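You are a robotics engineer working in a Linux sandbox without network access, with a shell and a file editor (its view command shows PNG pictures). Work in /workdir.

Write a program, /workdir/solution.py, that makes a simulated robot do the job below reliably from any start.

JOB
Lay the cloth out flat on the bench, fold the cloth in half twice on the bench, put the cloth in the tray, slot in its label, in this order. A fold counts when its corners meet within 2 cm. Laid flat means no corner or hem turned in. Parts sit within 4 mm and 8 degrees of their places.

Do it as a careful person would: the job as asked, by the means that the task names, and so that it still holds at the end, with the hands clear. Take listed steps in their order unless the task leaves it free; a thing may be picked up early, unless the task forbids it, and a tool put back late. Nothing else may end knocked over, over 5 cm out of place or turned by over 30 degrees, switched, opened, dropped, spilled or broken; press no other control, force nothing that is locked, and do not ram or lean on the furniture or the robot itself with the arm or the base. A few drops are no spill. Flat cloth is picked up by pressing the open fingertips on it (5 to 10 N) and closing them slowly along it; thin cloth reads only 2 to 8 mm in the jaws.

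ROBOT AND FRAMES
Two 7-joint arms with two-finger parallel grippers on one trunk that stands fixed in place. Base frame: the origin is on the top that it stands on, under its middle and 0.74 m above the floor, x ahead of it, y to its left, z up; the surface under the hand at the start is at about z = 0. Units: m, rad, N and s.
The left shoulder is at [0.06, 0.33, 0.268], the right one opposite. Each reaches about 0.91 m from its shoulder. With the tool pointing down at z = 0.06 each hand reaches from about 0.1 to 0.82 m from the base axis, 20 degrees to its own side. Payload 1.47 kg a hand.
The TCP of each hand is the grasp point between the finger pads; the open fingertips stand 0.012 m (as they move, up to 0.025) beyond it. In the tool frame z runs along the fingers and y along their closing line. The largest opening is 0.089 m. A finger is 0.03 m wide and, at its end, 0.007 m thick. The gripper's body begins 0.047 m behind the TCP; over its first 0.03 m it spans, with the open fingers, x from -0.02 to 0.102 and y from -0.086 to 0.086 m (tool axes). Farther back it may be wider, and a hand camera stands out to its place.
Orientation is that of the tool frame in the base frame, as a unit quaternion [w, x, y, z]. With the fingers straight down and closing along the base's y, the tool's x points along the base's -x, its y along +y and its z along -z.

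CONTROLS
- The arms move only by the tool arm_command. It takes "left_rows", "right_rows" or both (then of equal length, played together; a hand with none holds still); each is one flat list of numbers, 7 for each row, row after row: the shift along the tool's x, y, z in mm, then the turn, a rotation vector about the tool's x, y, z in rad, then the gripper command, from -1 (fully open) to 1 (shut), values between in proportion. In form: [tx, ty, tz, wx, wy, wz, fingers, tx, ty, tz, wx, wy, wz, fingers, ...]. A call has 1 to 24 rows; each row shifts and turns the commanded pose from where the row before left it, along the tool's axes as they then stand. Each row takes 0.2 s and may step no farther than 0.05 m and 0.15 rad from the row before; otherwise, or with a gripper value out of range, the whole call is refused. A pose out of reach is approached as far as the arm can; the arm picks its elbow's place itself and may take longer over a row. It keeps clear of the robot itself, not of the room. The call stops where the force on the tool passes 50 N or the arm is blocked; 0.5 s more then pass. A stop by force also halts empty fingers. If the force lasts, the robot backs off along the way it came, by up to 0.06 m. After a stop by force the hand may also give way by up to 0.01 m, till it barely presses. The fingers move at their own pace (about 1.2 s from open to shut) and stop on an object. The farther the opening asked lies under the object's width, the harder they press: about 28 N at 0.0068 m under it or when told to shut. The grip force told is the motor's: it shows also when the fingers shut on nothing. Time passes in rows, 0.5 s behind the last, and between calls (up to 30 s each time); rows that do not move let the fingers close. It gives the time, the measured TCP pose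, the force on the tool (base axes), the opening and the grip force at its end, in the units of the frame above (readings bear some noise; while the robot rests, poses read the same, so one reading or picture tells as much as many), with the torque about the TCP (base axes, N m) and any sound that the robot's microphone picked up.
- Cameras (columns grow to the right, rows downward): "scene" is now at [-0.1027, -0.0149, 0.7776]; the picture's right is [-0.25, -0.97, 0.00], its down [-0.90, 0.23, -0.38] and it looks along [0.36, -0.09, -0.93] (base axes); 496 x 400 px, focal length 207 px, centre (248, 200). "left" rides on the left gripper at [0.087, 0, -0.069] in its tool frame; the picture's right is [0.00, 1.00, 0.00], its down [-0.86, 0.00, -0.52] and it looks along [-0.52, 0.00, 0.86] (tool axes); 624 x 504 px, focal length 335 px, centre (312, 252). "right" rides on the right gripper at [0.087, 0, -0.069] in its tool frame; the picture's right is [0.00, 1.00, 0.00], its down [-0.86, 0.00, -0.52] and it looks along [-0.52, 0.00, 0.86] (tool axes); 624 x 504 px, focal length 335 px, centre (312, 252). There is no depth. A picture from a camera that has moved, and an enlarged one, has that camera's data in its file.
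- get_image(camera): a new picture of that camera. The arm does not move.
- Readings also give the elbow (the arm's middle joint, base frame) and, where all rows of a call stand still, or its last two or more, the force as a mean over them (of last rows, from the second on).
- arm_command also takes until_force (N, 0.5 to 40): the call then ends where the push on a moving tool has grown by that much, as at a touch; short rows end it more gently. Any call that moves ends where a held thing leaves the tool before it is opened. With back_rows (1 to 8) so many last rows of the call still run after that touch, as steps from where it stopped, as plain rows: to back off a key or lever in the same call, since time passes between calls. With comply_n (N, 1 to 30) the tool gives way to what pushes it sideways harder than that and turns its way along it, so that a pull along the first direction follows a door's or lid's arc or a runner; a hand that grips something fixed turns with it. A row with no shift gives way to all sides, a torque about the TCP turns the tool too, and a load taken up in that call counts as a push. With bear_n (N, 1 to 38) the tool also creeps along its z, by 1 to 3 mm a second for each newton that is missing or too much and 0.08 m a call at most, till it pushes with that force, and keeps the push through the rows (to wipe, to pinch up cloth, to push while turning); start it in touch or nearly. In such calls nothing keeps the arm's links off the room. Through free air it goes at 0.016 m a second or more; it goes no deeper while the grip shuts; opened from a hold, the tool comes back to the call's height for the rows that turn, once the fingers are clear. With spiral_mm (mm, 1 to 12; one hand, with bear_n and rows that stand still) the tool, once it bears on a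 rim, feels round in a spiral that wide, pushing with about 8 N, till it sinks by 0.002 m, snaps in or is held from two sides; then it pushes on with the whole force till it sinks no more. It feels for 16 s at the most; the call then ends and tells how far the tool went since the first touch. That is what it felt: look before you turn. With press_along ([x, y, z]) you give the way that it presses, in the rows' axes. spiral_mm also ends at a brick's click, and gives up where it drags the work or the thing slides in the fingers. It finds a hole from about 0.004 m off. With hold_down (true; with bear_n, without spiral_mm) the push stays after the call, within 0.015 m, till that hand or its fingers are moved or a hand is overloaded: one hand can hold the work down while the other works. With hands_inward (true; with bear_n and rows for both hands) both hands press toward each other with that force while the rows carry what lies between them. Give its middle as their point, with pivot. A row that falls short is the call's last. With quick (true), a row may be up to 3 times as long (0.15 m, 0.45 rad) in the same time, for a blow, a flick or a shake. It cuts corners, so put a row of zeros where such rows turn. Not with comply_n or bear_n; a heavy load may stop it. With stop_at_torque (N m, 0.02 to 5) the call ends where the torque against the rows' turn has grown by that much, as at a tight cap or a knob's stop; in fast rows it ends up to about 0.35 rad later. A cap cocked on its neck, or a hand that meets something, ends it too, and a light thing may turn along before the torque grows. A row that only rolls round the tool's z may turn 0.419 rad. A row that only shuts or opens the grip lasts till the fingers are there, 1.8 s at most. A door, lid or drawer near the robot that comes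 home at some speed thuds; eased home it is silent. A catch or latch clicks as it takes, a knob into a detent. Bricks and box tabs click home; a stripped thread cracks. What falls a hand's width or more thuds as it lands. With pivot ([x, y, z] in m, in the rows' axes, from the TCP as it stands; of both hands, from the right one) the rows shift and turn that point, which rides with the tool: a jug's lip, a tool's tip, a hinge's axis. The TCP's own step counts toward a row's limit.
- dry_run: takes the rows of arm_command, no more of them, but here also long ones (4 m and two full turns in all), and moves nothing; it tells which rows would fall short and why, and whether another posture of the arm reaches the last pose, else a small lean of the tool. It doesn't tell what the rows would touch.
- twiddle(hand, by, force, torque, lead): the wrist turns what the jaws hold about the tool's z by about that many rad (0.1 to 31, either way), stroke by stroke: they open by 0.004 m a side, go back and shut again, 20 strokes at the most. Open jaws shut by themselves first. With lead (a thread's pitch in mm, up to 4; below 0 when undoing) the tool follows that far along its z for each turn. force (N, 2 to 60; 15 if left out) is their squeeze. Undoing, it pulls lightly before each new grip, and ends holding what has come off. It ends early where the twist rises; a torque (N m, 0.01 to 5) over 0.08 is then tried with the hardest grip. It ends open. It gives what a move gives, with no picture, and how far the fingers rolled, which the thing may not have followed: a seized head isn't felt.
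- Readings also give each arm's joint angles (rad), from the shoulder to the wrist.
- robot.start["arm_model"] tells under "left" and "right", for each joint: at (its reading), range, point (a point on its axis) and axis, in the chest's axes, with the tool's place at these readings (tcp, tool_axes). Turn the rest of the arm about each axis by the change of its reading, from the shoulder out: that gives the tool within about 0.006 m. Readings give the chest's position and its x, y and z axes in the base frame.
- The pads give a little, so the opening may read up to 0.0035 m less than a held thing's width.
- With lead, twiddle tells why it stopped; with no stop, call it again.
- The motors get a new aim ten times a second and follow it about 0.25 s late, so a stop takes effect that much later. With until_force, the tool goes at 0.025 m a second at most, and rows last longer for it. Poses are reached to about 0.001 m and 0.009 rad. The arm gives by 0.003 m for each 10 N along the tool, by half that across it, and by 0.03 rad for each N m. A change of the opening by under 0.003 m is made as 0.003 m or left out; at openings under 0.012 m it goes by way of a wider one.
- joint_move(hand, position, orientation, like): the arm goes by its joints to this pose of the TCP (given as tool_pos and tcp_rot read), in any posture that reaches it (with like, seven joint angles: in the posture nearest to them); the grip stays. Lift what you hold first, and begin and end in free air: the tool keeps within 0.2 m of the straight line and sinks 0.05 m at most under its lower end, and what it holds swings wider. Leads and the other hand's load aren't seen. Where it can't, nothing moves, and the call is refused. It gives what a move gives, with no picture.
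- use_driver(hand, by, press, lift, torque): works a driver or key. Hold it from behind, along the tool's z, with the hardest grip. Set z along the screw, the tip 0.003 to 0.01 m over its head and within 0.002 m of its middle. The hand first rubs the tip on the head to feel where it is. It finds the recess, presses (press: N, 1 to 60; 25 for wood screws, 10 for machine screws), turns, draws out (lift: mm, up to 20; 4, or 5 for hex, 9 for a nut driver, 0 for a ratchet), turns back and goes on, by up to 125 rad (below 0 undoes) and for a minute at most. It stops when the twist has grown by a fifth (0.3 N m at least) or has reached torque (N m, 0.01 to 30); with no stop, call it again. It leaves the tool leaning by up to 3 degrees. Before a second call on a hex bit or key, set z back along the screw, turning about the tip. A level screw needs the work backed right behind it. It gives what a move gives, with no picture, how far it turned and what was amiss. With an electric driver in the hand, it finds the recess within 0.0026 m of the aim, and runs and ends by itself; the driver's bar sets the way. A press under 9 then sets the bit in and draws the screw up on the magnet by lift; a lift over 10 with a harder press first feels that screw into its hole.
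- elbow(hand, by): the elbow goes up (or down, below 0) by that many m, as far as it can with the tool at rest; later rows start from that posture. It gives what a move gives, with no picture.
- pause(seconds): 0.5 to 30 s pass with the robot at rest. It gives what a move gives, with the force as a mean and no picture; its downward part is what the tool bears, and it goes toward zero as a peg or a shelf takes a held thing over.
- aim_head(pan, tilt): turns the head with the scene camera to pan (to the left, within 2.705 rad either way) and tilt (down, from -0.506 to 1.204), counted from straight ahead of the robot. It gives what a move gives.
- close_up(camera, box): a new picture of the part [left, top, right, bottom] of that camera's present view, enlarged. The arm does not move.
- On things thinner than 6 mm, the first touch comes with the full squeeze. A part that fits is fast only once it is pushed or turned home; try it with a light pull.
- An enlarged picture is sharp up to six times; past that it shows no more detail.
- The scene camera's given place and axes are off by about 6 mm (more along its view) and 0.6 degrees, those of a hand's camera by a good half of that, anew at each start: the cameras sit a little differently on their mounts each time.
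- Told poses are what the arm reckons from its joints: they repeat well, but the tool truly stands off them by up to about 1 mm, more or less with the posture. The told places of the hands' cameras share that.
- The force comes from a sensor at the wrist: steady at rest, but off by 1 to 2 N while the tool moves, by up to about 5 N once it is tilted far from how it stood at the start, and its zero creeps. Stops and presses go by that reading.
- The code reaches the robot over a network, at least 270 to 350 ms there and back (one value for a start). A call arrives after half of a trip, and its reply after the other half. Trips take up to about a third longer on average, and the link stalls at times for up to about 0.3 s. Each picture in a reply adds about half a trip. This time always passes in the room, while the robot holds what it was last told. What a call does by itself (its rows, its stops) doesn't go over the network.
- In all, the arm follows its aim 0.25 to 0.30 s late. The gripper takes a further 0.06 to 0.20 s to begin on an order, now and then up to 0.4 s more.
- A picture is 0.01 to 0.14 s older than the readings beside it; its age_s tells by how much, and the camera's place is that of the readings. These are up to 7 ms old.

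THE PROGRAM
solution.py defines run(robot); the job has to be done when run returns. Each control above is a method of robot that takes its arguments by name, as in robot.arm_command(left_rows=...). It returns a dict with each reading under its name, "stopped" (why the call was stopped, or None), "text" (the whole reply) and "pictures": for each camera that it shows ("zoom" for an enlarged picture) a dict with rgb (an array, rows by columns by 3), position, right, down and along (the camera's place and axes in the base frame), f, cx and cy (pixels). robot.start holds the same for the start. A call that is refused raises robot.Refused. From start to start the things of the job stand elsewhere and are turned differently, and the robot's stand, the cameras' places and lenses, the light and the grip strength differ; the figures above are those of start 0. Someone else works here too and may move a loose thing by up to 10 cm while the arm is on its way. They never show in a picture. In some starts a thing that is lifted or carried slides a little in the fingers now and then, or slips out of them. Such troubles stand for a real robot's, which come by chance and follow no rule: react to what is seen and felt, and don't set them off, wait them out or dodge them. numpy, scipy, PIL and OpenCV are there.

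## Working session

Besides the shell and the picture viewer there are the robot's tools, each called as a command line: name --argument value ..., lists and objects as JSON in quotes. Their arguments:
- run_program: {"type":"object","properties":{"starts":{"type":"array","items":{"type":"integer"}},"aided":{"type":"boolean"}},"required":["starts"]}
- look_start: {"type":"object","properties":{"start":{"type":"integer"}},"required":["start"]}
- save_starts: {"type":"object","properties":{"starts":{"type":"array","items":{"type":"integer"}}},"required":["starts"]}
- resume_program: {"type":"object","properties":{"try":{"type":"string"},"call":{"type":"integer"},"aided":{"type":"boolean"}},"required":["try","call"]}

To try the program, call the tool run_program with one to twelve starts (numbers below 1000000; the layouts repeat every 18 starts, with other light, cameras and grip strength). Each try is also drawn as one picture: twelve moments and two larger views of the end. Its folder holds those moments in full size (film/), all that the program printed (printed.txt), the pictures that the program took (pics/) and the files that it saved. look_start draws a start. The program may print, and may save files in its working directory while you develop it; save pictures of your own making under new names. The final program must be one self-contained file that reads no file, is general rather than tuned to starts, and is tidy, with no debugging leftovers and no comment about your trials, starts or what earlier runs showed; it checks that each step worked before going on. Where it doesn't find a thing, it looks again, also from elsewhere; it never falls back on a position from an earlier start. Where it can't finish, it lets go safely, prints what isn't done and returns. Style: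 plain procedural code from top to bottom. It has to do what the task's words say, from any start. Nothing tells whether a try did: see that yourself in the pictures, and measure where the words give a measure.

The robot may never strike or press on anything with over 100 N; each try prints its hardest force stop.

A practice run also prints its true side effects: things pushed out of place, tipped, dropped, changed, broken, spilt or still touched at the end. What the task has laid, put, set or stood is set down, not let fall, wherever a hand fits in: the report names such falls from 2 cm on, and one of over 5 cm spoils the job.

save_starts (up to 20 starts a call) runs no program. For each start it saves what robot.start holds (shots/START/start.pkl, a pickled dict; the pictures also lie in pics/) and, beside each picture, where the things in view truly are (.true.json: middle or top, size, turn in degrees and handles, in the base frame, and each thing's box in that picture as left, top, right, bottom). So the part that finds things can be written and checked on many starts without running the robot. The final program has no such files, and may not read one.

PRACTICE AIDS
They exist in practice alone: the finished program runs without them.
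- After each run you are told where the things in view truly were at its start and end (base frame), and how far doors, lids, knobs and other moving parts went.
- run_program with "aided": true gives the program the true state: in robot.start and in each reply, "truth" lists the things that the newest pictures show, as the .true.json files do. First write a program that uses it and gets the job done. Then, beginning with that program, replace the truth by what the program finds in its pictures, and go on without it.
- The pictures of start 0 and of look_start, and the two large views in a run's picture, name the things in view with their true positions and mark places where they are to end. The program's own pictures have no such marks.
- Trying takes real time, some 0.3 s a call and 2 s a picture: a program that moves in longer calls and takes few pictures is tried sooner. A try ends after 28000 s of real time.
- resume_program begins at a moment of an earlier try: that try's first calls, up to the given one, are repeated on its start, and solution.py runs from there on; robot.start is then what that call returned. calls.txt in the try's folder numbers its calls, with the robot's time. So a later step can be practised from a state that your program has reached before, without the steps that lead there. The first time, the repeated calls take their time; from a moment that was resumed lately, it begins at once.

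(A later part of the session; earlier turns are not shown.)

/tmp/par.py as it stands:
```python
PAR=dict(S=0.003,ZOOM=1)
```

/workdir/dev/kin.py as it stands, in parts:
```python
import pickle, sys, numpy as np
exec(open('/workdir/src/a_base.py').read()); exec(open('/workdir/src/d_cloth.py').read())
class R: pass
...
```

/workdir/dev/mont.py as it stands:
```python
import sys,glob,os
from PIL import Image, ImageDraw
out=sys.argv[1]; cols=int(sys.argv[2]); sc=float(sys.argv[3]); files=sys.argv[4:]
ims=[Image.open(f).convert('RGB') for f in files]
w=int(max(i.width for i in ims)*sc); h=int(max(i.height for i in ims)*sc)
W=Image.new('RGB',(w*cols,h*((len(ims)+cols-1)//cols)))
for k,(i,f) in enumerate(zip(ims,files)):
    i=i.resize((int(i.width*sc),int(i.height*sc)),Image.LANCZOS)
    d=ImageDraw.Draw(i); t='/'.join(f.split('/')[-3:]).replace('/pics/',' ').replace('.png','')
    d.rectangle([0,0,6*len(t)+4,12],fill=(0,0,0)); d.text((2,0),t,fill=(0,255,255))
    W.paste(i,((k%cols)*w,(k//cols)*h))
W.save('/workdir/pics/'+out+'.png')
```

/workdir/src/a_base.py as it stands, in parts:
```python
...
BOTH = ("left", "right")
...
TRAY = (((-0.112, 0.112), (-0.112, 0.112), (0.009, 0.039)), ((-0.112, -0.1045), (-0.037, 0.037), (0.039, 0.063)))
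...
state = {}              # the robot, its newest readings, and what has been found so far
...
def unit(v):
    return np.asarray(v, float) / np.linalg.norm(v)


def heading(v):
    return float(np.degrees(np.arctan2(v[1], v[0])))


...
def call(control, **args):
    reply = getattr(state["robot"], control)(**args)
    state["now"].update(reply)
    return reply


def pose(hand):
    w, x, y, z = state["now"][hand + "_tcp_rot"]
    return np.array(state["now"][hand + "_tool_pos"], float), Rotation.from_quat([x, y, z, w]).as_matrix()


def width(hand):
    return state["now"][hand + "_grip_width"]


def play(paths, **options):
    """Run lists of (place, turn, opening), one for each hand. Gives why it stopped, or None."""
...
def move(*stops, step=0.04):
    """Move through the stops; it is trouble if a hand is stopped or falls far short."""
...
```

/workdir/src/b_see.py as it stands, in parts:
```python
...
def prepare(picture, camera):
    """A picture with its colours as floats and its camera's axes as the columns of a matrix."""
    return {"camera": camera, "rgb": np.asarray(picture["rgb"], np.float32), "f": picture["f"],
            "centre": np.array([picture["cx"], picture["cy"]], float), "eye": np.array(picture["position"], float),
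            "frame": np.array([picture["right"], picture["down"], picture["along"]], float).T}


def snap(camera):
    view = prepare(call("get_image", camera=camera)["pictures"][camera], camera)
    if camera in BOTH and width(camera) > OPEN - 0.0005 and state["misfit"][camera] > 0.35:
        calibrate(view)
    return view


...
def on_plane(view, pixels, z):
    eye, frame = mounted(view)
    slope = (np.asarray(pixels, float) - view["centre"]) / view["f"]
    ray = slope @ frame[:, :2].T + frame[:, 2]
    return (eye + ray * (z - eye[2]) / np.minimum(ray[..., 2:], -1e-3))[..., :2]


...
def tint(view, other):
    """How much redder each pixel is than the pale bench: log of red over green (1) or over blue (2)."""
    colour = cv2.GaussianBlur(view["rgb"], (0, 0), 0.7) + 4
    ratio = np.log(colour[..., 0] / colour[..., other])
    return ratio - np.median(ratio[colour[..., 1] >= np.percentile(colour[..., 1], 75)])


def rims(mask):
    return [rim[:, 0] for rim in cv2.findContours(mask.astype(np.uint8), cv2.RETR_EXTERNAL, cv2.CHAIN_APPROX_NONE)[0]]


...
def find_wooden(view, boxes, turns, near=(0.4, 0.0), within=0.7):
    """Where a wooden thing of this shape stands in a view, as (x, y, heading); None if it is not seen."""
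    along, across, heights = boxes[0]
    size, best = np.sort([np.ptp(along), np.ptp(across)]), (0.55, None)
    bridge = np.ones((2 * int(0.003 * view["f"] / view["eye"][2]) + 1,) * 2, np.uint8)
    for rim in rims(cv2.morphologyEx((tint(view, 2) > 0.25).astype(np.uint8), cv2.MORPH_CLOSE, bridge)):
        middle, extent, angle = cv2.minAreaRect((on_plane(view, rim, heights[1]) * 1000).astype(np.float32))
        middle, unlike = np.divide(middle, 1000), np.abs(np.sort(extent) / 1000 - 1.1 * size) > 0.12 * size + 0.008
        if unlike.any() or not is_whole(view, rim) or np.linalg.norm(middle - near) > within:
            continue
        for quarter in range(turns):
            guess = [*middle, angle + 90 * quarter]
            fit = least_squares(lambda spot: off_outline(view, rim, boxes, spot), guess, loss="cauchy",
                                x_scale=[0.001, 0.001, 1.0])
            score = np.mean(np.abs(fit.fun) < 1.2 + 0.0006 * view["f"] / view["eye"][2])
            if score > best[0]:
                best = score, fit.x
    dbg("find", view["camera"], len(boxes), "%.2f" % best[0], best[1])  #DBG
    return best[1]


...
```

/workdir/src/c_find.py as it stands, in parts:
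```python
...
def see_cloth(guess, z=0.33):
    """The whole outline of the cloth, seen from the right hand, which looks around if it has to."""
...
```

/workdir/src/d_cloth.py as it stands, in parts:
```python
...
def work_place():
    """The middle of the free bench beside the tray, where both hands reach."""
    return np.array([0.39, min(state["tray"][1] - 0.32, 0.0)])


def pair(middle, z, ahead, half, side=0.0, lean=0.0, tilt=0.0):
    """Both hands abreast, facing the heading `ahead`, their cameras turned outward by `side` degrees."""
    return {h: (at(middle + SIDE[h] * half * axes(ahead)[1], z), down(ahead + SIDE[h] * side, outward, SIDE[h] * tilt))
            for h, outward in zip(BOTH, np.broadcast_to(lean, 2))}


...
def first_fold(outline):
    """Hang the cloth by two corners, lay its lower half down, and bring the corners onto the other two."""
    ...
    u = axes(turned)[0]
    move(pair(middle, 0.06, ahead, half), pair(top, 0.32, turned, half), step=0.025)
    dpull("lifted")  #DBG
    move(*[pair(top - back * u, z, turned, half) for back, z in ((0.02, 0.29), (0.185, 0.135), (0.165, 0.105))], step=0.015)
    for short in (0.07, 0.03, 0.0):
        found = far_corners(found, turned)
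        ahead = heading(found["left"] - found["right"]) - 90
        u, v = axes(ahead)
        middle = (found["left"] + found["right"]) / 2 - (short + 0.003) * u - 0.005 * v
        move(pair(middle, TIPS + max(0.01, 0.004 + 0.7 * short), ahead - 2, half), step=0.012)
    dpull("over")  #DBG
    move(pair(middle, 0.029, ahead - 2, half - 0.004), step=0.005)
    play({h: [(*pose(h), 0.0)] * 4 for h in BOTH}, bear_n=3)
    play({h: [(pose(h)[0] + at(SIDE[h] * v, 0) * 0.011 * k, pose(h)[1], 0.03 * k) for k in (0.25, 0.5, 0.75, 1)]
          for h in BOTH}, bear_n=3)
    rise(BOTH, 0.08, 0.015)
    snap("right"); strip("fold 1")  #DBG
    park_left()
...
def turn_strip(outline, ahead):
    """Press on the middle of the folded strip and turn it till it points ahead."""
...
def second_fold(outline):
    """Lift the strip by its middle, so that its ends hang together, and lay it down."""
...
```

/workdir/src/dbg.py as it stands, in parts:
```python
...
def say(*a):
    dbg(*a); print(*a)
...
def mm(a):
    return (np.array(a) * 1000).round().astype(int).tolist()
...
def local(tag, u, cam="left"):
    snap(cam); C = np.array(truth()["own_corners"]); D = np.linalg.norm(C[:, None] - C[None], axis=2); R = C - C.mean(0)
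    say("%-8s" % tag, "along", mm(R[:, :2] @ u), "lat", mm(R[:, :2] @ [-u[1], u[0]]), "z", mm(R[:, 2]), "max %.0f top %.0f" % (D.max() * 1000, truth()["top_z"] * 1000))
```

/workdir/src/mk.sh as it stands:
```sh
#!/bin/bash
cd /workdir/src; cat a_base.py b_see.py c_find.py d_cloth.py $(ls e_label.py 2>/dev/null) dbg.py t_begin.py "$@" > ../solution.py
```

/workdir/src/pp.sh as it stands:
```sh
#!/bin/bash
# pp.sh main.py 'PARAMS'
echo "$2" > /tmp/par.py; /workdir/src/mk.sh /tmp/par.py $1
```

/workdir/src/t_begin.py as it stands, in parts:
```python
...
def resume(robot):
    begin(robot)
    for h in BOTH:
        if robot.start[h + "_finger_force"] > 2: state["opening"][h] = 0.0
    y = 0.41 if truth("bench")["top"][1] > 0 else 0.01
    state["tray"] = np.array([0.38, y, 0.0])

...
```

resume_program --try "096_start22" --call 46 --aided true

```text
start 22: the program ran to its end; ended at 129 s after 16 calls; force stops 0; side effects: cover cotton is still touched; picture: runs/097_start22/film.png
truly, at the start (base frame, m): cloth middle [0.213, -0.71, 0.006], its own corners [[0.334, -0.832, 0.003], [0.365, -0.625, 0.005], [0.075, -0.61, 0.001], [0.068, -0.747, 0.001]], 59% lying open; bench top [0.225, -0.22, 0.0], turned 90.0 degrees; tray top [0.38, 0.01, 0.014], turned 90.0 degrees; label card middle [0.55, -0.03, 0.035], turned 90.0 degrees; tray middle [0.38, 0.01, 0.037], turned 90.0 degrees; fabric project board middle [0.42, 0.01, 0.012], turned 90.0 degrees
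truly, at the end (base frame, m): cloth middle [0.403, -0.257, 0.095], its own corners [[0.421, -0.187, 0.017], [0.402, -0.22, 0.023], [0.405, -0.216, 0.006], [0.415, -0.187, 0.02]], 10% lying open; bench top [0.225, -0.22, 0.0], turned 90.0 degrees; tray top [0.38, 0.01, 0.014], turned 90.0 degrees; label card middle [0.55, -0.03, 0.035], turned 90.0 degrees; tray middle [0.38, 0.01, 0.037], turned 90.0 degrees; fabric project board middle [0.42, 0.01, 0.012], turned 90.0 degrees
S 0 tcp [4, 4] bot -6 moved [-19, 27, 24, -18] w [9, 3] | lat [16, -18, -14, 16] z [1, 6, -10, 3]
```

```bash
cd /workdir; src/pp.sh t_s.py 'PAR=dict(S=-0.003,ZOOM=1)'
```

```text
(no output)
```

resume_program --try "096_start22" --call 46 --aided true

```text
start 22: the program ran to its end; ended at 130 s after 16 calls; force stops 0; side effects: cover cotton is still touched; picture: runs/098_start22/film.png
truly, at the start (base frame, m): cloth middle [0.213, -0.71, 0.006], its own corners [[0.334, -0.832, 0.003], [0.365, -0.625, 0.005], [0.075, -0.61, 0.001], [0.068, -0.747, 0.001]], 59% lying open; bench top [0.225, -0.22, 0.0], turned 90.0 degrees; tray top [0.38, 0.01, 0.014], turned 90.0 degrees; label card middle [0.55, -0.03, 0.035], turned 90.0 degrees; tray middle [0.38, 0.01, 0.037], turned 90.0 degrees; fabric project board middle [0.42, 0.01, 0.012], turned 90.0 degrees
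truly, at the end (base frame, m): cloth middle [0.408, -0.254, 0.084], its own corners [[0.437, -0.191, 0.013], [0.396, -0.182, 0.023], [0.4, -0.198, 0.001], [0.423, -0.215, 0.001]], 9% lying open; bench top [0.225, -0.22, 0.0], turned 90.0 degrees; tray top [0.38, 0.01, 0.014], turned 90.0 degrees; label card middle [0.55, -0.03, 0.035], turned 90.0 degrees; tray middle [0.38, 0.01, 0.037], turned 90.0 degrees; fabric project board middle [0.42, 0.01, 0.012], turned 90.0 degrees
S -3 tcp [-2, 0] bot -6 moved [-21, 27, 24, -19] w [9, 3] | lat [6, 14, -2, -18] z [2, 14, -8, -8]
```

```bash
cd /workdir; src/pp.sh t_s.py 'PAR=dict(S=0.003,ZOOM=1)'
```

```text
(no output)
```

resume_program --try "096_start22" --call 46 --aided true

```text
start 22: the program ran to its end; ended at 131 s after 15 calls; force stops 0; side effects: cover cotton is still touched; picture: runs/099_start22/film.png
truly, at the start (base frame, m): cloth middle [0.213, -0.71, 0.006], its own corners [[0.334, -0.832, 0.003], [0.365, -0.625, 0.005], [0.075, -0.61, 0.001], [0.068, -0.747, 0.001]], 59% lying open; bench top [0.225, -0.22, 0.0], turned 90.0 degrees; tray top [0.38, 0.01, 0.014], turned 90.0 degrees; label card middle [0.55, -0.03, 0.035], turned 90.0 degrees; tray middle [0.38, 0.01, 0.037], turned 90.0 degrees; fabric project board middle [0.42, 0.01, 0.012], turned 90.0 degrees
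truly, at the end (base frame, m): cloth middle [0.413, -0.251, 0.091], its own corners [[0.423, -0.183, 0.019], [0.403, -0.176, 0.031], [0.404, -0.18, 0.015], [0.421, -0.188, 0.02]], 7% lying open; bench top [0.225, -0.22, 0.0], turned 90.0 degrees; tray top [0.38, 0.01, 0.014], turned 90.0 degrees; label card middle [0.55, -0.03, 0.035], turned 90.0 degrees; tray middle [0.38, 0.01, 0.037], turned 90.0 degrees; fabric project board middle [0.42, 0.01, 0.012], turned 90.0 degrees
S 3 tcp [5, 5] bot -6 moved [-22, 30, 29, -21] w [3, 3] | lat [-2, 6, 2, -7] z [-3, 10, -7, -2]
```

```bash
cd /workdir; python3 dev/mont.py m 3 0.7 runs/097_start22/pics/*zoom*.png runs/098_start22/pics/*zoom*.png runs/099_start22/pics/*zoom*.png; ls runs/097_start22/pics; cat runs/097_start22/log.txt | cut -c1-220
```

```text
061_right.json
061_right.png
063_right.json
063_right.png
067_left.json
067_left.png
068_right.json
068_right.png
078_left.json
078_left.png
079_zoom.json
079_zoom.png
081_left.json
081_left.png
[109] l u 0.4 v -11.2 z 42.0 roll 5 yaw -0 Fu 0.0 Fv 0.0 Fz 0.5 w 56.0 | r u 0.4 v -125.8 z 41.9 roll -0 yaw 5 Fu -0.1 Fv 0.5 Fz 0.6 w 55.7
[112] l u 0.9 v -12.2 z 24.8 roll 5 yaw -0 Fu 0.0 Fv -0.1 Fz 1.0 w 56.0 | r u 0.5 v -125.9 z 42.1 roll 1 yaw 5 Fu 0.5 Fv 0.3 Fz 0.0 w 55.7
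[114] l u 0.9 v -12.1 z 24.9 roll 5 yaw -0 Fu -0.2 Fv -0.3 Fz 0.6 w 56.0 | r u 0.2 v -125.9 z 25.9 roll 2 yaw 2 Fu 0.2 Fv 0.3 Fz 0.8 w 55.7
[116] l u 2.6 v -14.6 z 24.5 roll 5 yaw -0 Fu -1.2 Fv 1.8 Fz 11.1 w 56.8 | r u 2.7 v -125.1 z 25.2 roll 2 yaw 2 Fu -1.4 Fv -0.0 Fz 13.5 w 56.8
[116] uneven [ 0.42 -0.81]
[117] l u 2.5 v -14.7 z 24.5 roll 7 yaw -0 Fu -1.0 Fv 1.6 Fz 11.1 w 56.8 | r u 3.2 v -125.1 z 25.2 roll -1 yaw 2 Fu -0.8 Fv 0.6 Fz 10.8 w 56.8
[117] uneven [ 0.36 -0.17]
[118] l u 3.1 v -14.6 z 24.5 roll 2 yaw -2 Fu -0.7 Fv 1.9 Fz 12.2 w 56.8 | r u 3.1 v -125.1 z 25.2 roll -1 yaw 2 Fu -0.3 Fv 0.1 Fz 10.8 w 56.3
[118] uneven [ 0.24 -0.15]
[124] l u 3.9 v -15.6 z 27.9 roll 7 yaw -0 Fu 0.8 Fv -0.1 Fz 11.9 w 9.2 | r u 4.4 v -125.4 z 28.2 roll 1 yaw 8 Fu 1.0 Fv 0.4 Fz 11.4 w 2.8
[128] l u -1.7 v -12.4 z 165.1 roll -8 yaw -2 Fu 0.1 Fv -0.1 Fz -0.2 w 8.7 | r u -2.5 v -122.0 z 168.7 roll -9 yaw -3 Fu -0.0 Fv 0.3 Fz -0.5 w 2.8
[128] short left [ 0.4128 -0.1936  0.175 ] [-0.0016  0.0022 -0.0099]
[128] S 0 tcp [4, 4] bot -6 moved [-19, 27, 24, -18] w [9, 3] | lat [16, -18, -14, 16] z [1, 6, -10, 3]
```

View /workdir/pics/m.png

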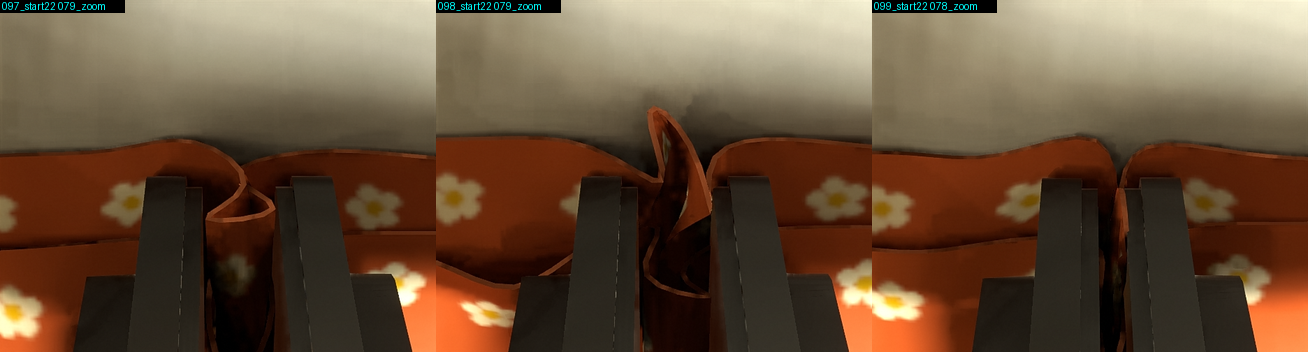

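```bash
cd /workdir; python3 dev/mont.py m 2 0.9 runs/096_start22/pics/103_left.png runs/096_start22/pics/088_left.png; grep -E "find|packet" runs/096_start22/log.txt; cat runs/096_start3/printed.txt
```

```text
[0] find scene 2 0.79 [  0.3939   0.0097 269.9999]
[4] find left 2 0.92 [0.3792 0.0101 0.2781]
[153] packet [99, 154, 127, 154] 0.0157
[178] find left 1 0.87 [ 0.5505 -0.0308  0.3622]
[178] find left 2 0.55 None
fold 1     top-bottom (ahead, left): right [2, -4] left [-3, -6] len [289, 291] top 13
turned     top-bottom (ahead, left): right [3, -5] left [-3, -6] len [289, 290] top 13
aim -2 crease mid 3 tcp [5, 3] w [8, 4]
hang     along [8, -6, -5, 4] lat [16, -16, -15, 15] z [5, 5, -14, 5] max 38 top 178
fold 2   along [7, 2, -14, 6] lat [20, -17, -22, 19] z [-2, 2, 1, 0] max 47 top 36
scoop 2  along [9, 1, -15, 6] lat [21, -18, -21, 18] z [-2, 2, 0, 0] max 49 top 36
in tray  along [11, -1, -22, 11] lat [19, -17, -18, 17] z [-2, 1, 1, -1] max 50 top 51
stand [-1, -1] tray [-1, 0] -0.3 -0.1
again ([0, 0], '0.9')
tray again ([-1, 1], '0.0')
feel [-2, 0] foot [-0.8 -0.3] h 64.7 [270, 411, 91]
feel [-2, 0] foot [-2.3 -0. ] h 65.1 [268, 411, 91]
feel [0, 0] foot [-1.  -0.4] h 64.7 [270, 411, 91]
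feel [0, 0] foot [ 0.4 -0.1] h 39.0 [271, 411, 65]
card [271, 411, 65] 90 90.0
```

View /workdir/pics/m.png

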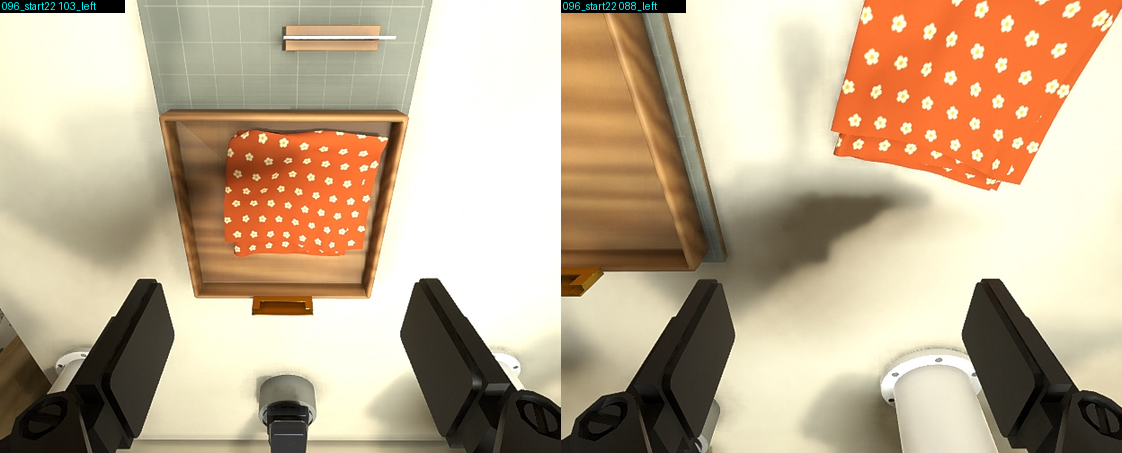

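```bash
cd /workdir; cat src/off.py; cat > /tmp/t1.py <<'E'
exec(open('/workdir/src/a_base.py').read()); exec(open('/workdir/src/b_see.py').read())
import json,sys
from PIL import Image
def dbg(*a): print(*a)
def load(f):
    j=json.load(open(f[:-4]+'.json')); j['rgb']=np.array(Image.open(f).convert('RGB')); return j
state.update(mount={c:np.zeros(6) for c in ('left','right','scene')})
f=sys.argv[1]
v=prepare(load(f),'left')
t=tint(v,2)
print(find_wooden(v,TRAY,4))
out=np.hstack([np.clip(t*255,0,255),(t>0.25)*255]).astype(np.uint8)
Image.fromarray(out).save('/workdir/pics/m.png')
E
python3 /tmp/t1.py runs/096_start22/pics/103_left.png
```

```text
import json, glob, time, pickle, re
from PIL import Image
for f in ('a_base','b_see','dbg'): exec(open('/workdir/src/%s.py'%f).read())
np.set_printoptions(precision=3,suppress=True,linewidth=200)
class Rb: pass
rb=Rb(); rb.start=pickle.load(open('/workdir/shots/0/start.pkl','rb'))
def reset():
    state.update(robot=rb, now={'time':0}, mount={c: np.zeros(6) for c in ("left","right","scene")}, misfit={h:1.5 for h in BOTH})
reset()
def load(f,cam=None):
    P=json.load(open(f.replace('.png','.json'))); P['rgb']=np.array(Image.open(f).convert('RGB'))
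    return prepare(P, cam or f.split('_')[-1][:-4])
def true_corners(d,tag):
    l=[l for l in open(d+'/printed.txt') if 'TRUE '+tag in l][-1]
    return np.array(eval(re.search(r'\[\[.*\]\]',l).group(0)))/1000
find left 2 0.55 None
None
```

View /workdir/pics/m.png

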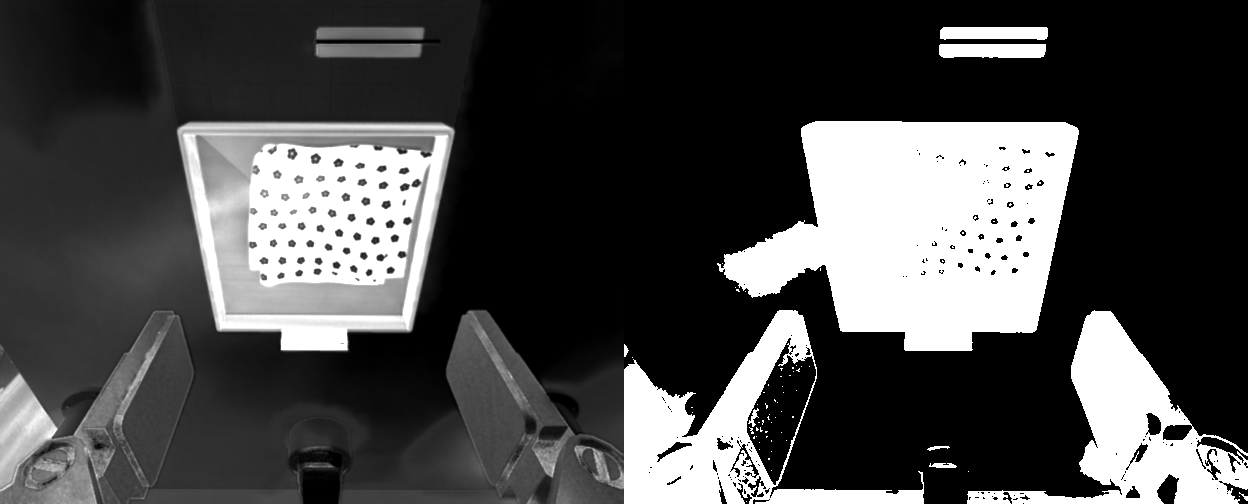

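```bash
cd /workdir/src; python3 - <<'E'
s=open('b_see.py').read()
old=s[s.index("    bridge = np.ones("):s.index("        middle, extent, angle = cv2.minAreaRect((on_plane(view, rim, heights")]
new='''    bridge = np.ones((2 * int(0.003 * view["f"] / view["eye"][2]) + 1,) * 2, np.uint8)
    brown = tint(view, 2)
    masks = [cv2.morphologyEx((brown > level).astype(np.uint8), cv2.MORPH_CLOSE, bridge) for level in (0.25, 0.35, 0.45)]
    for rim in [rim for mask in masks for rim in rims(mask)]:
'''
s=s.replace(old,new)
open('b_see.py','w').write(s)
s=open('d_cloth.py').read()
s=s.replace("- (short + 0.003) * u - 0.005 * v","- (short + T('FU', 0.003)) * u + T('FV', 0.0) * v")
s=s.replace("ahead - 2, half","ahead + T('FH', -2), half")
open('d_cloth.py','w').write(s)
s=open('dbg.py').read()
s+='''def T(name, default):
    return globals().get("PAR", {}).get(name, default)
'''
open('dbg.py','w').write(s)
E
cd ..; python3 /tmp/t1.py runs/096_start22/pics/103_left.png
cat > src/t_f.py <<'E'

def run(robot):
    resume(robot)
    outline = see_cloth(work_place())
    outline, ahead = first_fold(outline)
    outline = turn_strip(outline, ahead)
    second_fold(outline)
E
src/pp.sh t_f.py 'PAR=dict()'; sed -n 8,16p runs/096_start22/calls.txt | cut -c1-150
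```

```text
find left 2 0.86 [0.38298547 0.00851692 0.442691  ]
[0.38298547 0.00851692 0.442691  ]
8 23.4 s arm_command
9 27.1 s arm_command
10 28.6 s arm_command
11 30.9 s arm_command
12 31.2 s get_image
13 33.7 s arm_command
14 36.9 s arm_command
15 37.2 s get_image
16 37.7 s get_image
```

resume_program --try "096_start22" --call 12 --aided true

```text
start 22: the program ran to its end; ended at 147 s after 54 calls; force stops 0; side effects: none; picture: runs/100_start22/film.png
truly, at the start (base frame, m): cloth middle [0.213, -0.71, 0.006], its own corners [[0.334, -0.832, 0.003], [0.365, -0.625, 0.005], [0.075, -0.61, 0.001], [0.068, -0.747, 0.001]], 59% lying open; bench top [0.225, -0.22, 0.0], turned 90.0 degrees; tray top [0.38, 0.01, 0.014], turned 90.0 degrees; label card middle [0.55, -0.03, 0.035], turned 90.0 degrees; tray middle [0.38, 0.01, 0.037], turned 90.0 degrees; fabric project board middle [0.42, 0.01, 0.012], turned 90.0 degrees
truly, at the end (base frame, m): cloth middle [0.381, -0.319, 0.004], its own corners [[0.292, -0.344, 0.001], [0.288, -0.344, 0.003], [0.27, -0.34, 0.001], [0.294, -0.352, 0.001]], 29% lying open; bench top [0.225, -0.22, 0.0], turned 90.0 degrees; tray top [0.38, 0.01, 0.014], turned 90.0 degrees; tray middle [0.38, 0.01, 0.037], turned 90.0 degrees; fabric project board middle [0.42, 0.01, 0.012], turned 90.0 degrees
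fold 1     top-bottom (ahead, left): right [6, -2] left [-14, -1] len [292, 292] top 14
turned     top-bottom (ahead, left): right [5, -2] left [-15, -2] len [292, 292] top 14
aim 4 crease mid -3 tcp [3, 3] w [10, 10]
hang     along [4, -2, -4, 3] lat [-7, -1, 17, -9] z [2, 4, -3, -1] max 28 top 173
fold 2   along [3, 2, -2, -3] lat [-5, -1, 17, -10] z [0, 2, 0, 0] max 27 top 22
```

resume_program --try "096_start3" --call 12 --aided true

```text
start 3: the program ran to its end; ended at 162 s after 58 calls; force stops 0; side effects: none; picture: runs/101_start3/film.png
truly, at the start (base frame, m): cloth middle [0.294, -0.287, 0.006], its own corners [[0.414, -0.409, 0.003], [0.447, -0.204, 0.005], [0.156, -0.186, 0.001], [0.148, -0.324, 0.001]], 60% lying open; bench top [0.225, 0.18, 0.0], turned 90.0 degrees; tray top [0.38, 0.41, 0.014], turned 90.0 degrees; label card middle [0.55, 0.37, 0.035], turned 90.0 degrees; tray middle [0.38, 0.41, 0.037], turned 90.0 degrees; fabric project board middle [0.42, 0.41, 0.012], turned 90.0 degrees
truly, at the end (base frame, m): cloth middle [0.382, -0.158, 0.004], its own corners [[0.287, -0.181, 0.001], [0.292, -0.19, 0.004], [0.28, -0.191, 0.003], [0.292, -0.191, 0.001]], 27% lying open; bench top [0.225, 0.18, 0.0], turned 90.0 degrees; tray top [0.38, 0.41, 0.014], turned 90.0 degrees; label card middle [0.55, 0.37, 0.035], turned 90.0 degrees
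fold 1     top-bottom (ahead, left): right [3, 2] left [-13, -1] len [290, 294] top 14
turned     top-bottom (ahead, left): right [3, 2] left [-13, -1] len [289, 292] top 14
aim 3 crease mid 1 tcp [3, 3] w [4, 4]
hang     along [14, -10, -13, 9] lat [3, -1, 6, -8] z [4, 3, -4, -4] max 28 top 178
fold 2   along [6, 0, -6, -1] lat [4, -5, 6, -5] z [-1, 2, 1, -1] max 12 top 24
```

```bash
cd /workdir; D=runs/100_start22; ls $D/pics | grep png | tr '\n' ' '; cat $D/log.txt | cut -c1-200 | head -40
```

```text
017_right.png 019_right.png 023_left.png 024_right.png 036_left.png 037_right.png 039_left.png 040_right.png 043_left.png 044_right.png 051_right.png 055_right.png 063_right.png 068_left.png 069_right.png 079_left.png 086_left.png [32] calibrate right [-0.5 -1.2  6.2  1.6 -0.3  0.2] 0.98
[32] seen [[524, -465], [538, -186], [245, -173], [250, -449]] [279, 293, 276, 275] 0.0773
[38] far corners [524, -466] [543, -188]
[46] uneven [0.3 0.7]
[57]    lifted apart 229.2 pull 2.6 2.4 w 2.0 2.5 z 313 317
[63] far corners [441, -461] [360, -195]
[65] far corners [440, -461] [379, -190]
[68] far corners [438, -460] [388, -183]
[71]    over apart 231.1 pull 4.4 4.2 w 2.5 2.5 z 37 36
[77] fold 1     top-bottom (ahead, left): right [6, -2] left [-14, -1] len [292, 292] top 14
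[82] calibrate right [-0.4 -1.2  6.   1.3 -0.8  0.3] 0.41
[82] seen [[440, -461], [404, -172], [251, -188], [294, -489]] [291, 154, 305, 148] 0.0414
[98] calibrate right [-0.2 -1.9  6.2 -5.4 -2.4  1.5] 10.94
[98] seen [[559, -323], [557, -178], [268, -171], [256, -321]] [146, 289, 150, 303] 0.0410
[98] turned     top-bottom (ahead, left): right [5, -2] left [-15, -2] len [292, 292] top 14
[116] uneven [ 0.4  -0.13]
[117] uneven [0.28 0.13]
[126] aim 4 crease mid -3 tcp [3, 3] w [10, 10]
[130] short left [ 0.4154 -0.1896  0.185 ] [-0.001   0.0043 -0.0091]
[130] hang     along [4, -2, -4, 3] lat [-7, -1, 17, -9] z [2, 4, -3, -1] max 28 top 173
[135]    rolled apart 115.3 pull -0.5 0.4 w 8.7 8.7 z 160 159
[135]    rolled left [0.2815, -0.3987, 0.1595] F [-0.6, -0.1, 0.4] w 0.0087 q [0.834, 0.833, 0.419, 1.452, 1.531, 0.597, 2.354]
[135]    rolled right [0.3862, -0.4469, 0.1594] F [-0.4, 0.0, 0.0] w 0.0087 q [-0.031, 0.319, 0.25, 2.173, -0.831, 1.731, 0.871]
[144] fold 2   along [3, 2, -2, -3] lat [-5, -1, 17, -10] z [0, 2, 0, 0] max 27 top 22
[144]    released left [0.3688, -0.2133, 0.1394] F [-0.7, -0.2, 0.4] w 0.016 q [0.827, 0.421, 0.126, 1.915, 1.028, 0.59, 2.765]
[144]    released right [0.4726, -0.2616, 0.1399] F [-0.1, 0.1, 0.0] w 0.016 q [-0.024, 0.489, 0.456, 1.744, -0.473, 1.674, 0.937]
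```

```bash
cd /workdir; D=runs/100_start22/pics; python3 dev/mont.py m 3 0.75 $D/036_left.png $D/039_left.png $D/043_left.png $D/044_right.png $D/051_right.png $D/055_right.png; grep "far corners" runs/096_start22/log.txt
```

```text
[37] far corners [524, -466] [540, -186]
[62] far corners [440, -459] [358, -192]
[65] far corners [439, -459] [374, -188]
[68] far corners [438, -458] [380, -182]
```

View /workdir/pics/m.png

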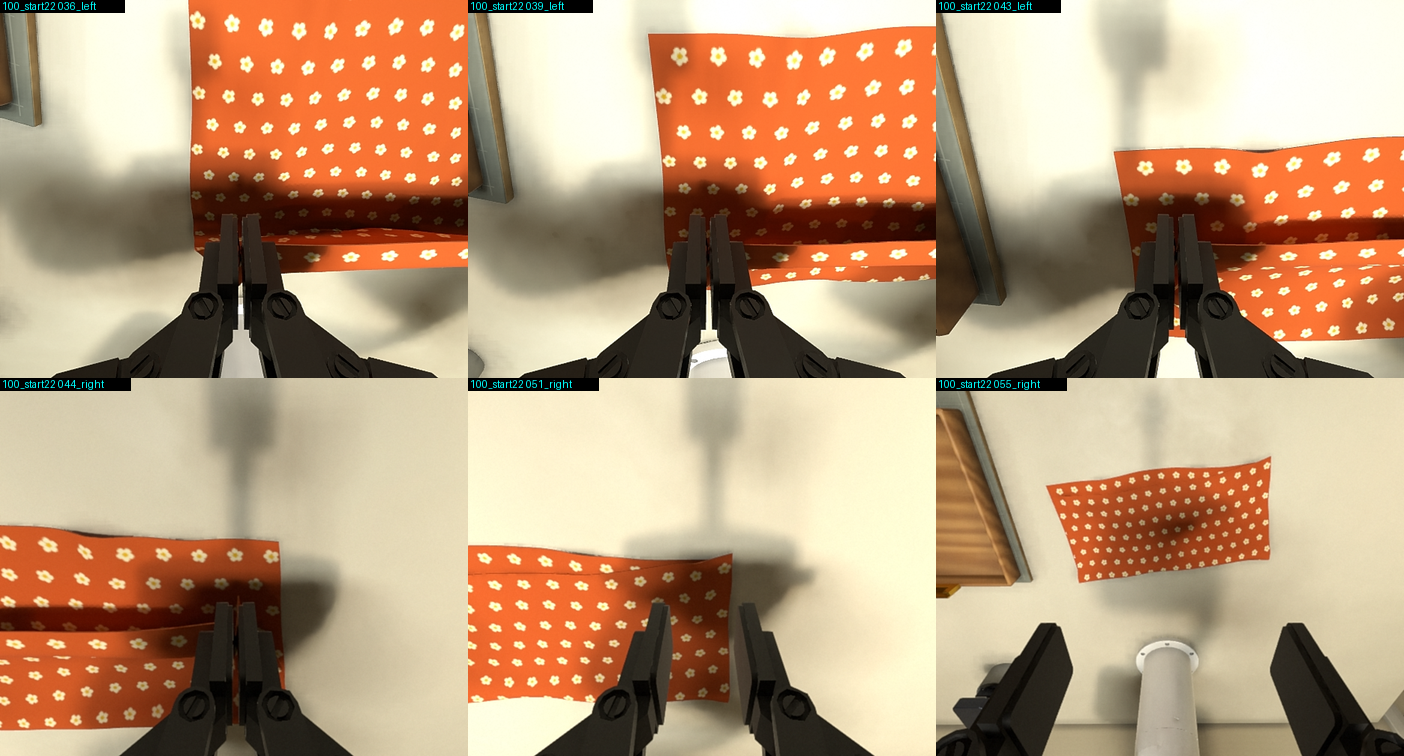

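```bash
cd /workdir; grep -H "fold 1 " runs/*/printed.txt | sed 's/runs\///; s/\/printed.txt//' | tail -40 | cut -c1-150; grep -A4 "lifted" runs/056_start22/log.txt | cut -c1-150
```

```text
037_start22:[73] fold 1     top-bottom (ahead, left): right [-5, -5] left [0, 4] len [294, 285] top 26
038_start22:[75] fold 1     top-bottom (ahead, left): right [-3, -1] left [-19, -4] len [291, 294] top 14
039_start22:[78] fold 1     top-bottom (ahead, left): right [0, 0] left [-20, -1] len [291, 292] top 13
040_start1:[73] fold 1     top-bottom (ahead, left): right [3, -8] left [-10, -1] len [294, 287] top 15
040_start21:[70] fold 1     top-bottom (ahead, left): right [0, -2] left [-11, -6] len [289, 293] top 14
040_start22:[76] fold 1     top-bottom (ahead, left): right [1, -4] left [-12, -2] len [291, 289] top 15
040_start7:[80] fold 1     top-bottom (ahead, left): right [2, -6] left [-13, -11] len [292, 297] top 15
046_start1:fold 1     top-bottom (ahead, left): right [12, -8] left [-7, -2] len [290, 284] top 14
046_start21:fold 1     top-bottom (ahead, left): right [5, -3] left [-11, -6] len [287, 290] top 13
046_start22:fold 1     top-bottom (ahead, left): right [9, -7] left [-7, 0] len [292, 285] top 14
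046_start7:fold 1     top-bottom (ahead, left): right [7, -9] left [-6, -1] len [292, 284] top 14
056_start1:fold 1     top-bottom (ahead, left): right [10, -8] left [-3, -1] len [294, 287] top 14
056_start11:fold 1     top-bottom (ahead, left): right [7, -3] left [-1, -2] len [291, 290] top 14
056_start21:fold 1     top-bottom (ahead, left): right [12, -4] left [-1, -2] len [289, 288] top 13
056_start22:fold 1     top-bottom (ahead, left): right [8, -6] left [-2, -1] len [290, 285] top 13
056_start3:fold 1     top-bottom (ahead, left): right [8, -3] left [4, -2] len [292, 291] top 15
056_start7:fold 1     top-bottom (ahead, left): right [11, -5] left [-3, -3] len [289, 287] top 14
096_start22:fold 1     top-bottom (ahead, left): right [6, -8] left [-5, -4] len [292, 288] top 13
096_start3:fold 1     top-bottom (ahead, left): right [2, -4] left [-3, -6] len [289, 291] top 13
100_start22:fold 1     top-bottom (ahead, left): right [6, -2] left [-14, -1] len [292, 292] top 14
101_start3:fold 1     top-bottom (ahead, left): right [3, 2] left [-13, -1] len [290, 294] top 14
[63]    lifted apart 231.8 pull 4.1 4.4 w 2.8 2.8 z 314 315
[68] far corners [439, -456] [354, -188]
[71] far corners [449, -452] [369, -182]
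[74] far corners [449, -452] [372, -180]
[76]    over apart 232.7 pull 5.3 5.5 w 3.1 2.8 z 36 36
```

```bash
cd /workdir; tail -8 runs/097_start22/calls.txt; echo; tail -8 runs/098_start22/calls.txt; echo; sed -n 50,66p runs/096_start22/calls.txt;  grep -E "aim|hang" runs/096_start22/log.txt runs/096_start3/log.txt runs/100_start22/log.txt | cut -c1-100; sed -n 52,70p runs/096_start3/calls.txt; sed -n 50,64p runs/100_start22/calls.txt
```

```text
55 115.5 s arm_command
56 117.0 s arm_command
57 118.5 s arm_command
58 124.2 s arm_command
59 124.5 s get_image
60 125.0 s close_up
61 128.2 s arm_command
62 128.6 s get_image

55 117.2 s arm_command
56 118.7 s arm_command
57 120.2 s arm_command
58 125.5 s arm_command
59 125.8 s get_image
60 126.3 s close_up
61 129.5 s arm_command
62 129.9 s get_image

50 107.3 s get_image
51 110.2 s arm_command
52 112.8 s arm_command
53 115.2 s arm_command
54 116.6 s arm_command
55 118.1 s arm_command
56 127.0 s arm_command
57 130.3 s arm_command
58 130.6 s get_image
59 135.6 s arm_command
60 140.3 s arm_command
61 142.2 s arm_command
62 144.9 s arm_command
63 145.3 s get_image
64 148.3 s joint_move
65 151.2 s joint_move
66 153.3 s arm_command
runs/096_start22/log.txt:[127] aim 0 crease mid -3 tcp [2, 4] w [10, 4]
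runs/096_start22/log.txt:[130] hang     along [9, -10, -7, 8] lat [5, -5, -3, 3] z [2, 6, -12, 5] ma
runs/096_start3/log.txt:[139] aim -2 crease mid 3 tcp [5, 3] w [8, 4]
runs/096_start3/log.txt:[143] hang     along [8, -6, -5, 4] lat [16, -16, -15, 15] z [5, 5, -14, 5] 
runs/100_start22/log.txt:[126] aim 4 crease mid -3 tcp [3, 3] w [10, 10]
runs/100_start22/log.txt:[130] hang     along [4, -2, -4, 3] lat [-7, -1, 17, -9] z [2, 4, -3, -1] m
52 119.5 s arm_command
53 121.9 s arm_command
54 124.3 s arm_command
55 125.8 s arm_command
56 127.3 s arm_command
57 128.9 s arm_command
58 130.3 s arm_command
59 139.4 s arm_command
60 142.7 s arm_command
61 143.1 s get_image
62 148.9 s arm_command
63 150.3 s arm_command
64 155.5 s arm_command
65 157.2 s arm_command
66 160.2 s arm_command
67 160.6 s get_image
68 162.9 s joint_move
69 165.8 s joint_move
70 167.9 s arm_command
50 106.2 s arm_command
51 106.5 s get_image
52 107.0 s get_image
53 109.2 s arm_command
54 111.7 s arm_command
55 114.2 s arm_command
56 115.6 s arm_command
57 117.1 s arm_command
58 126.4 s arm_command
59 129.7 s arm_command
60 130.0 s get_image
61 134.9 s arm_command
62 139.5 s arm_command
63 141.4 s arm_command
64 144.1 s arm_command
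```

```bash
cd /workdir; cat > src/t_u.py <<'E'

def run(robot):
    resume(robot)
    mode = T("M", 1); W = T("W", 0.02)
    w0 = [mm(width(h)) for h in BOTH]
    l, r = pose("left")[0], pose("right")[0]
    v = unit((l - r)[:2]); u = np.array([v[1], -v[0]]); ahead = heading(u)
    middle, half = (l + r)[:2] / 2, np.linalg.norm((l - r)[:2]) / 2 - 0.001
    jam = [h for h in BOTH if width(h) > 0.006]
    if mode == 1:
        play({h: [(*pose(h), W if h in jam else 0.0)] * 4 + [(*pose(h), 0.0)] * 6 for h in BOTH}, bear_n=T("F", 12))
    if mode == 2:
        up = {h: np.array([0, 0, T("UJ", 0.004) if h in jam else T("UP", 0.012)]) for h in BOTH}
        play({h: [(*pose(h), W if h in jam else 0.0)] * 3 + [(pose(h)[0] + up[h], pose(h)[1], W if h in jam else 0.0)] * 3 for h in BOTH})
        snap("left"); call("close_up", camera="left", box=[232, 220, 392, 350])
        play({h: [(*pose(h), 0.0)] * 6 for h in BOTH})
    say("w", w0, "->", [mm(width(h)) for h in BOTH])
    call("close_up", camera="left", box=[232, 220, 392, 350])
    L = (4, 11)
    move(pair(middle, 0.055, ahead, half, 90, L), pair(middle, 0.185, ahead, half, 90, L), step=0.015)
    local("hang", u)
E
src/pp.sh t_u.py 'PAR=dict(M=1,W=0.022)'
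```

```text
(no output)
```

resume_program --try "096_start22" --call 56 --aided true

```text
start 22: the program ran to its end; ended at 136 s after 4 calls; force stops 0; side effects: cover cotton is still touched; picture: runs/102_start22/film.png
truly, at the start (base frame, m): cloth middle [0.213, -0.71, 0.006], its own corners [[0.334, -0.832, 0.003], [0.365, -0.625, 0.005], [0.075, -0.61, 0.001], [0.068, -0.747, 0.001]], 59% lying open; bench top [0.225, -0.22, 0.0], turned 90.0 degrees; tray top [0.38, 0.01, 0.014], turned 90.0 degrees; label card middle [0.55, -0.03, 0.035], turned 90.0 degrees; tray middle [0.38, 0.01, 0.037], turned 90.0 degrees; fabric project board middle [0.42, 0.01, 0.012], turned 90.0 degrees
truly, at the end (base frame, m): cloth middle [0.408, -0.254, 0.102], its own corners [[0.421, -0.19, 0.027], [0.402, -0.197, 0.033], [0.406, -0.185, 0.025], [0.418, -0.192, 0.029]], 8% lying open; bench top [0.225, -0.22, 0.0], turned 90.0 degrees; tray top [0.38, 0.01, 0.014], turned 90.0 degrees; label card middle [0.55, -0.03, 0.035], turned 90.0 degrees; tray middle [0.38, 0.01, 0.037], turned 90.0 degrees; fabric project board middle [0.42, 0.01, 0.012], turned 90.0 degrees
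w [10, 4] -> [3, 3]
hang     along [13, -16, -8, 11] lat [1, -5, 6, -1] z [-1, 4, -4, 0] max 30 top 179
```

```bash
cd /workdir; src/pp.sh t_u.py 'PAR=dict(M=2,W=0.022)'
```

```text
(no output)
```

resume_program --try "096_start22" --call 56 --aided true

```text
start 22: the program ran to its end; ended at 139 s after 7 calls; force stops 0; side effects: cover cotton is still touched; picture: runs/103_start22/film.png
truly, at the start (base frame, m): cloth middle [0.213, -0.71, 0.006], its own corners [[0.334, -0.832, 0.003], [0.365, -0.625, 0.005], [0.075, -0.61, 0.001], [0.068, -0.747, 0.001]], 59% lying open; bench top [0.225, -0.22, 0.0], turned 90.0 degrees; tray top [0.38, 0.01, 0.014], turned 90.0 degrees; label card middle [0.55, -0.03, 0.035], turned 90.0 degrees; tray middle [0.38, 0.01, 0.037], turned 90.0 degrees; fabric project board middle [0.42, 0.01, 0.012], turned 90.0 degrees
truly, at the end (base frame, m): cloth middle [0.41, -0.255, 0.107], its own corners [[0.42, -0.192, 0.031], [0.399, -0.198, 0.038], [0.41, -0.186, 0.029], [0.419, -0.192, 0.034]], 8% lying open; bench top [0.225, -0.22, 0.0], turned 90.0 degrees; tray top [0.38, 0.01, 0.014], turned 90.0 degrees; label card middle [0.55, -0.03, 0.035], turned 90.0 degrees; tray middle [0.38, 0.01, 0.037], turned 90.0 degrees; fabric project board middle [0.42, 0.01, 0.012], turned 90.0 degrees
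w [10, 4] -> [3, 2]
hang     along [6, -11, -1, 5] lat [0, -5, 6, 0] z [-2, 5, -3, 1] max 19 top 184
```

```bash
cd /workdir; python3 dev/mont.py m 3 0.7 runs/102_start22/pics/*zoom*.png runs/103_start22/pics/*zoom*.png
```

```text
(no output)
```

View /workdir/pics/m.png

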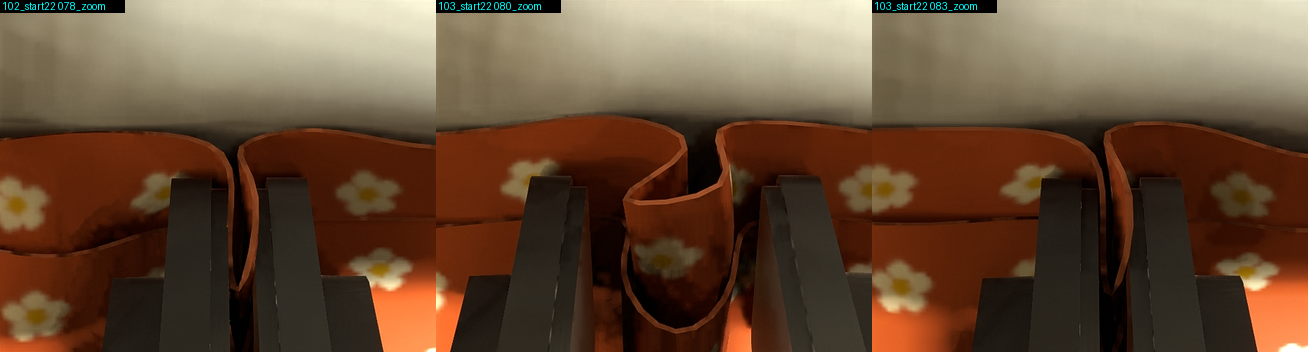

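resume_program --try "096_start3" --call 59 --aided true

```text
start 3: the program ran to its end; ended at 151 s after 7 calls; force stops 0; side effects: cover cotton is still touched; picture: runs/104_start3/film.png
truly, at the start (base frame, m): cloth middle [0.294, -0.287, 0.006], its own corners [[0.414, -0.409, 0.003], [0.447, -0.204, 0.005], [0.156, -0.186, 0.001], [0.148, -0.324, 0.001]], 60% lying open; bench top [0.225, 0.18, 0.0], turned 90.0 degrees; tray top [0.38, 0.41, 0.014], turned 90.0 degrees; label card middle [0.55, 0.37, 0.035], turned 90.0 degrees; tray middle [0.38, 0.41, 0.037], turned 90.0 degrees; fabric project board middle [0.42, 0.41, 0.012], turned 90.0 degrees
truly, at the end (base frame, m): cloth middle [0.406, 0.054, 0.109], its own corners [[0.412, 0.128, 0.037], [0.401, 0.097, 0.037], [0.401, 0.097, 0.02], [0.409, 0.127, 0.037]], 8% lying open; bench top [0.225, 0.18, 0.0], turned 90.0 degrees; tray top [0.38, 0.41, 0.014], turned 90.0 degrees; label card middle [0.55, 0.37, 0.035], turned 90.0 degrees; tray middle [0.38, 0.41, 0.037], turned 90.0 degrees; fabric project board middle [0.42, 0.41, 0.012], turned 90.0 degrees
w [8, 4] -> [8, 3]
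hang     along [10, -8, -8, 6] lat [16, -15, -16, 15] z [4, 4, -13, 4] max 40 top 184
```

resume_program --try "097_start22" --call 58 --aided true

```text
start 22: the program ran to its end; ended at 135 s after 7 calls; force stops 0; side effects: cover cotton is still touched; picture: runs/105_start22/film.png
truly, at the start (base frame, m): cloth middle [0.213, -0.71, 0.006], its own corners [[0.334, -0.832, 0.003], [0.365, -0.625, 0.005], [0.075, -0.61, 0.001], [0.068, -0.747, 0.001]], 59% lying open; bench top [0.225, -0.22, 0.0], turned 90.0 degrees; tray top [0.38, 0.01, 0.014], turned 90.0 degrees; label card middle [0.55, -0.03, 0.035], turned 90.0 degrees; tray middle [0.38, 0.01, 0.037], turned 90.0 degrees; fabric project board middle [0.42, 0.01, 0.012], turned 90.0 degrees
truly, at the end (base frame, m): cloth middle [0.409, -0.26, 0.11], its own corners [[0.425, -0.193, 0.031], [0.406, -0.225, 0.037], [0.409, -0.222, 0.02], [0.417, -0.191, 0.035]], 9% lying open; bench top [0.225, -0.22, 0.0], turned 90.0 degrees; tray top [0.38, 0.01, 0.014], turned 90.0 degrees; label card middle [0.55, -0.03, 0.035], turned 90.0 degrees; tray middle [0.38, 0.01, 0.037], turned 90.0 degrees; fabric project board middle [0.42, 0.01, 0.012], turned 90.0 degrees
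w [9, 3] -> [9, 3]
hang     along [9, -8, -6, 6] lat [16, -18, -15, 17] z [0, 6, -11, 4] max 38 top 184
```

resume_program --try "098_start22" --call 58 --aided true

```text
start 22: the program ran to its end; ended at 137 s after 7 calls; force stops 0; side effects: cover cotton is still touched; picture: runs/106_start22/film.png
truly, at the start (base frame, m): cloth middle [0.213, -0.71, 0.006], its own corners [[0.334, -0.832, 0.003], [0.365, -0.625, 0.005], [0.075, -0.61, 0.001], [0.068, -0.747, 0.001]], 59% lying open; bench top [0.225, -0.22, 0.0], turned 90.0 degrees; tray top [0.38, 0.01, 0.014], turned 90.0 degrees; label card middle [0.55, -0.03, 0.035], turned 90.0 degrees; tray middle [0.38, 0.01, 0.037], turned 90.0 degrees; fabric project board middle [0.42, 0.01, 0.012], turned 90.0 degrees
truly, at the end (base frame, m): cloth middle [0.414, -0.249, 0.107], its own corners [[0.429, -0.19, 0.034], [0.407, -0.18, 0.047], [0.407, -0.167, 0.042], [0.428, -0.191, 0.035]], 8% lying open; bench top [0.225, -0.22, 0.0], turned 90.0 degrees; tray top [0.38, 0.01, 0.014], turned 90.0 degrees; label card middle [0.55, -0.03, 0.035], turned 90.0 degrees; tray middle [0.38, 0.01, 0.037], turned 90.0 degrees; fabric project board middle [0.42, 0.01, 0.012], turned 90.0 degrees
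w [9, 3] -> [3, 3]
hang     along [7, -7, -7, 7] lat [-8, 3, 15, -10] z [-5, 8, 3, -4] max 30 top 183
```

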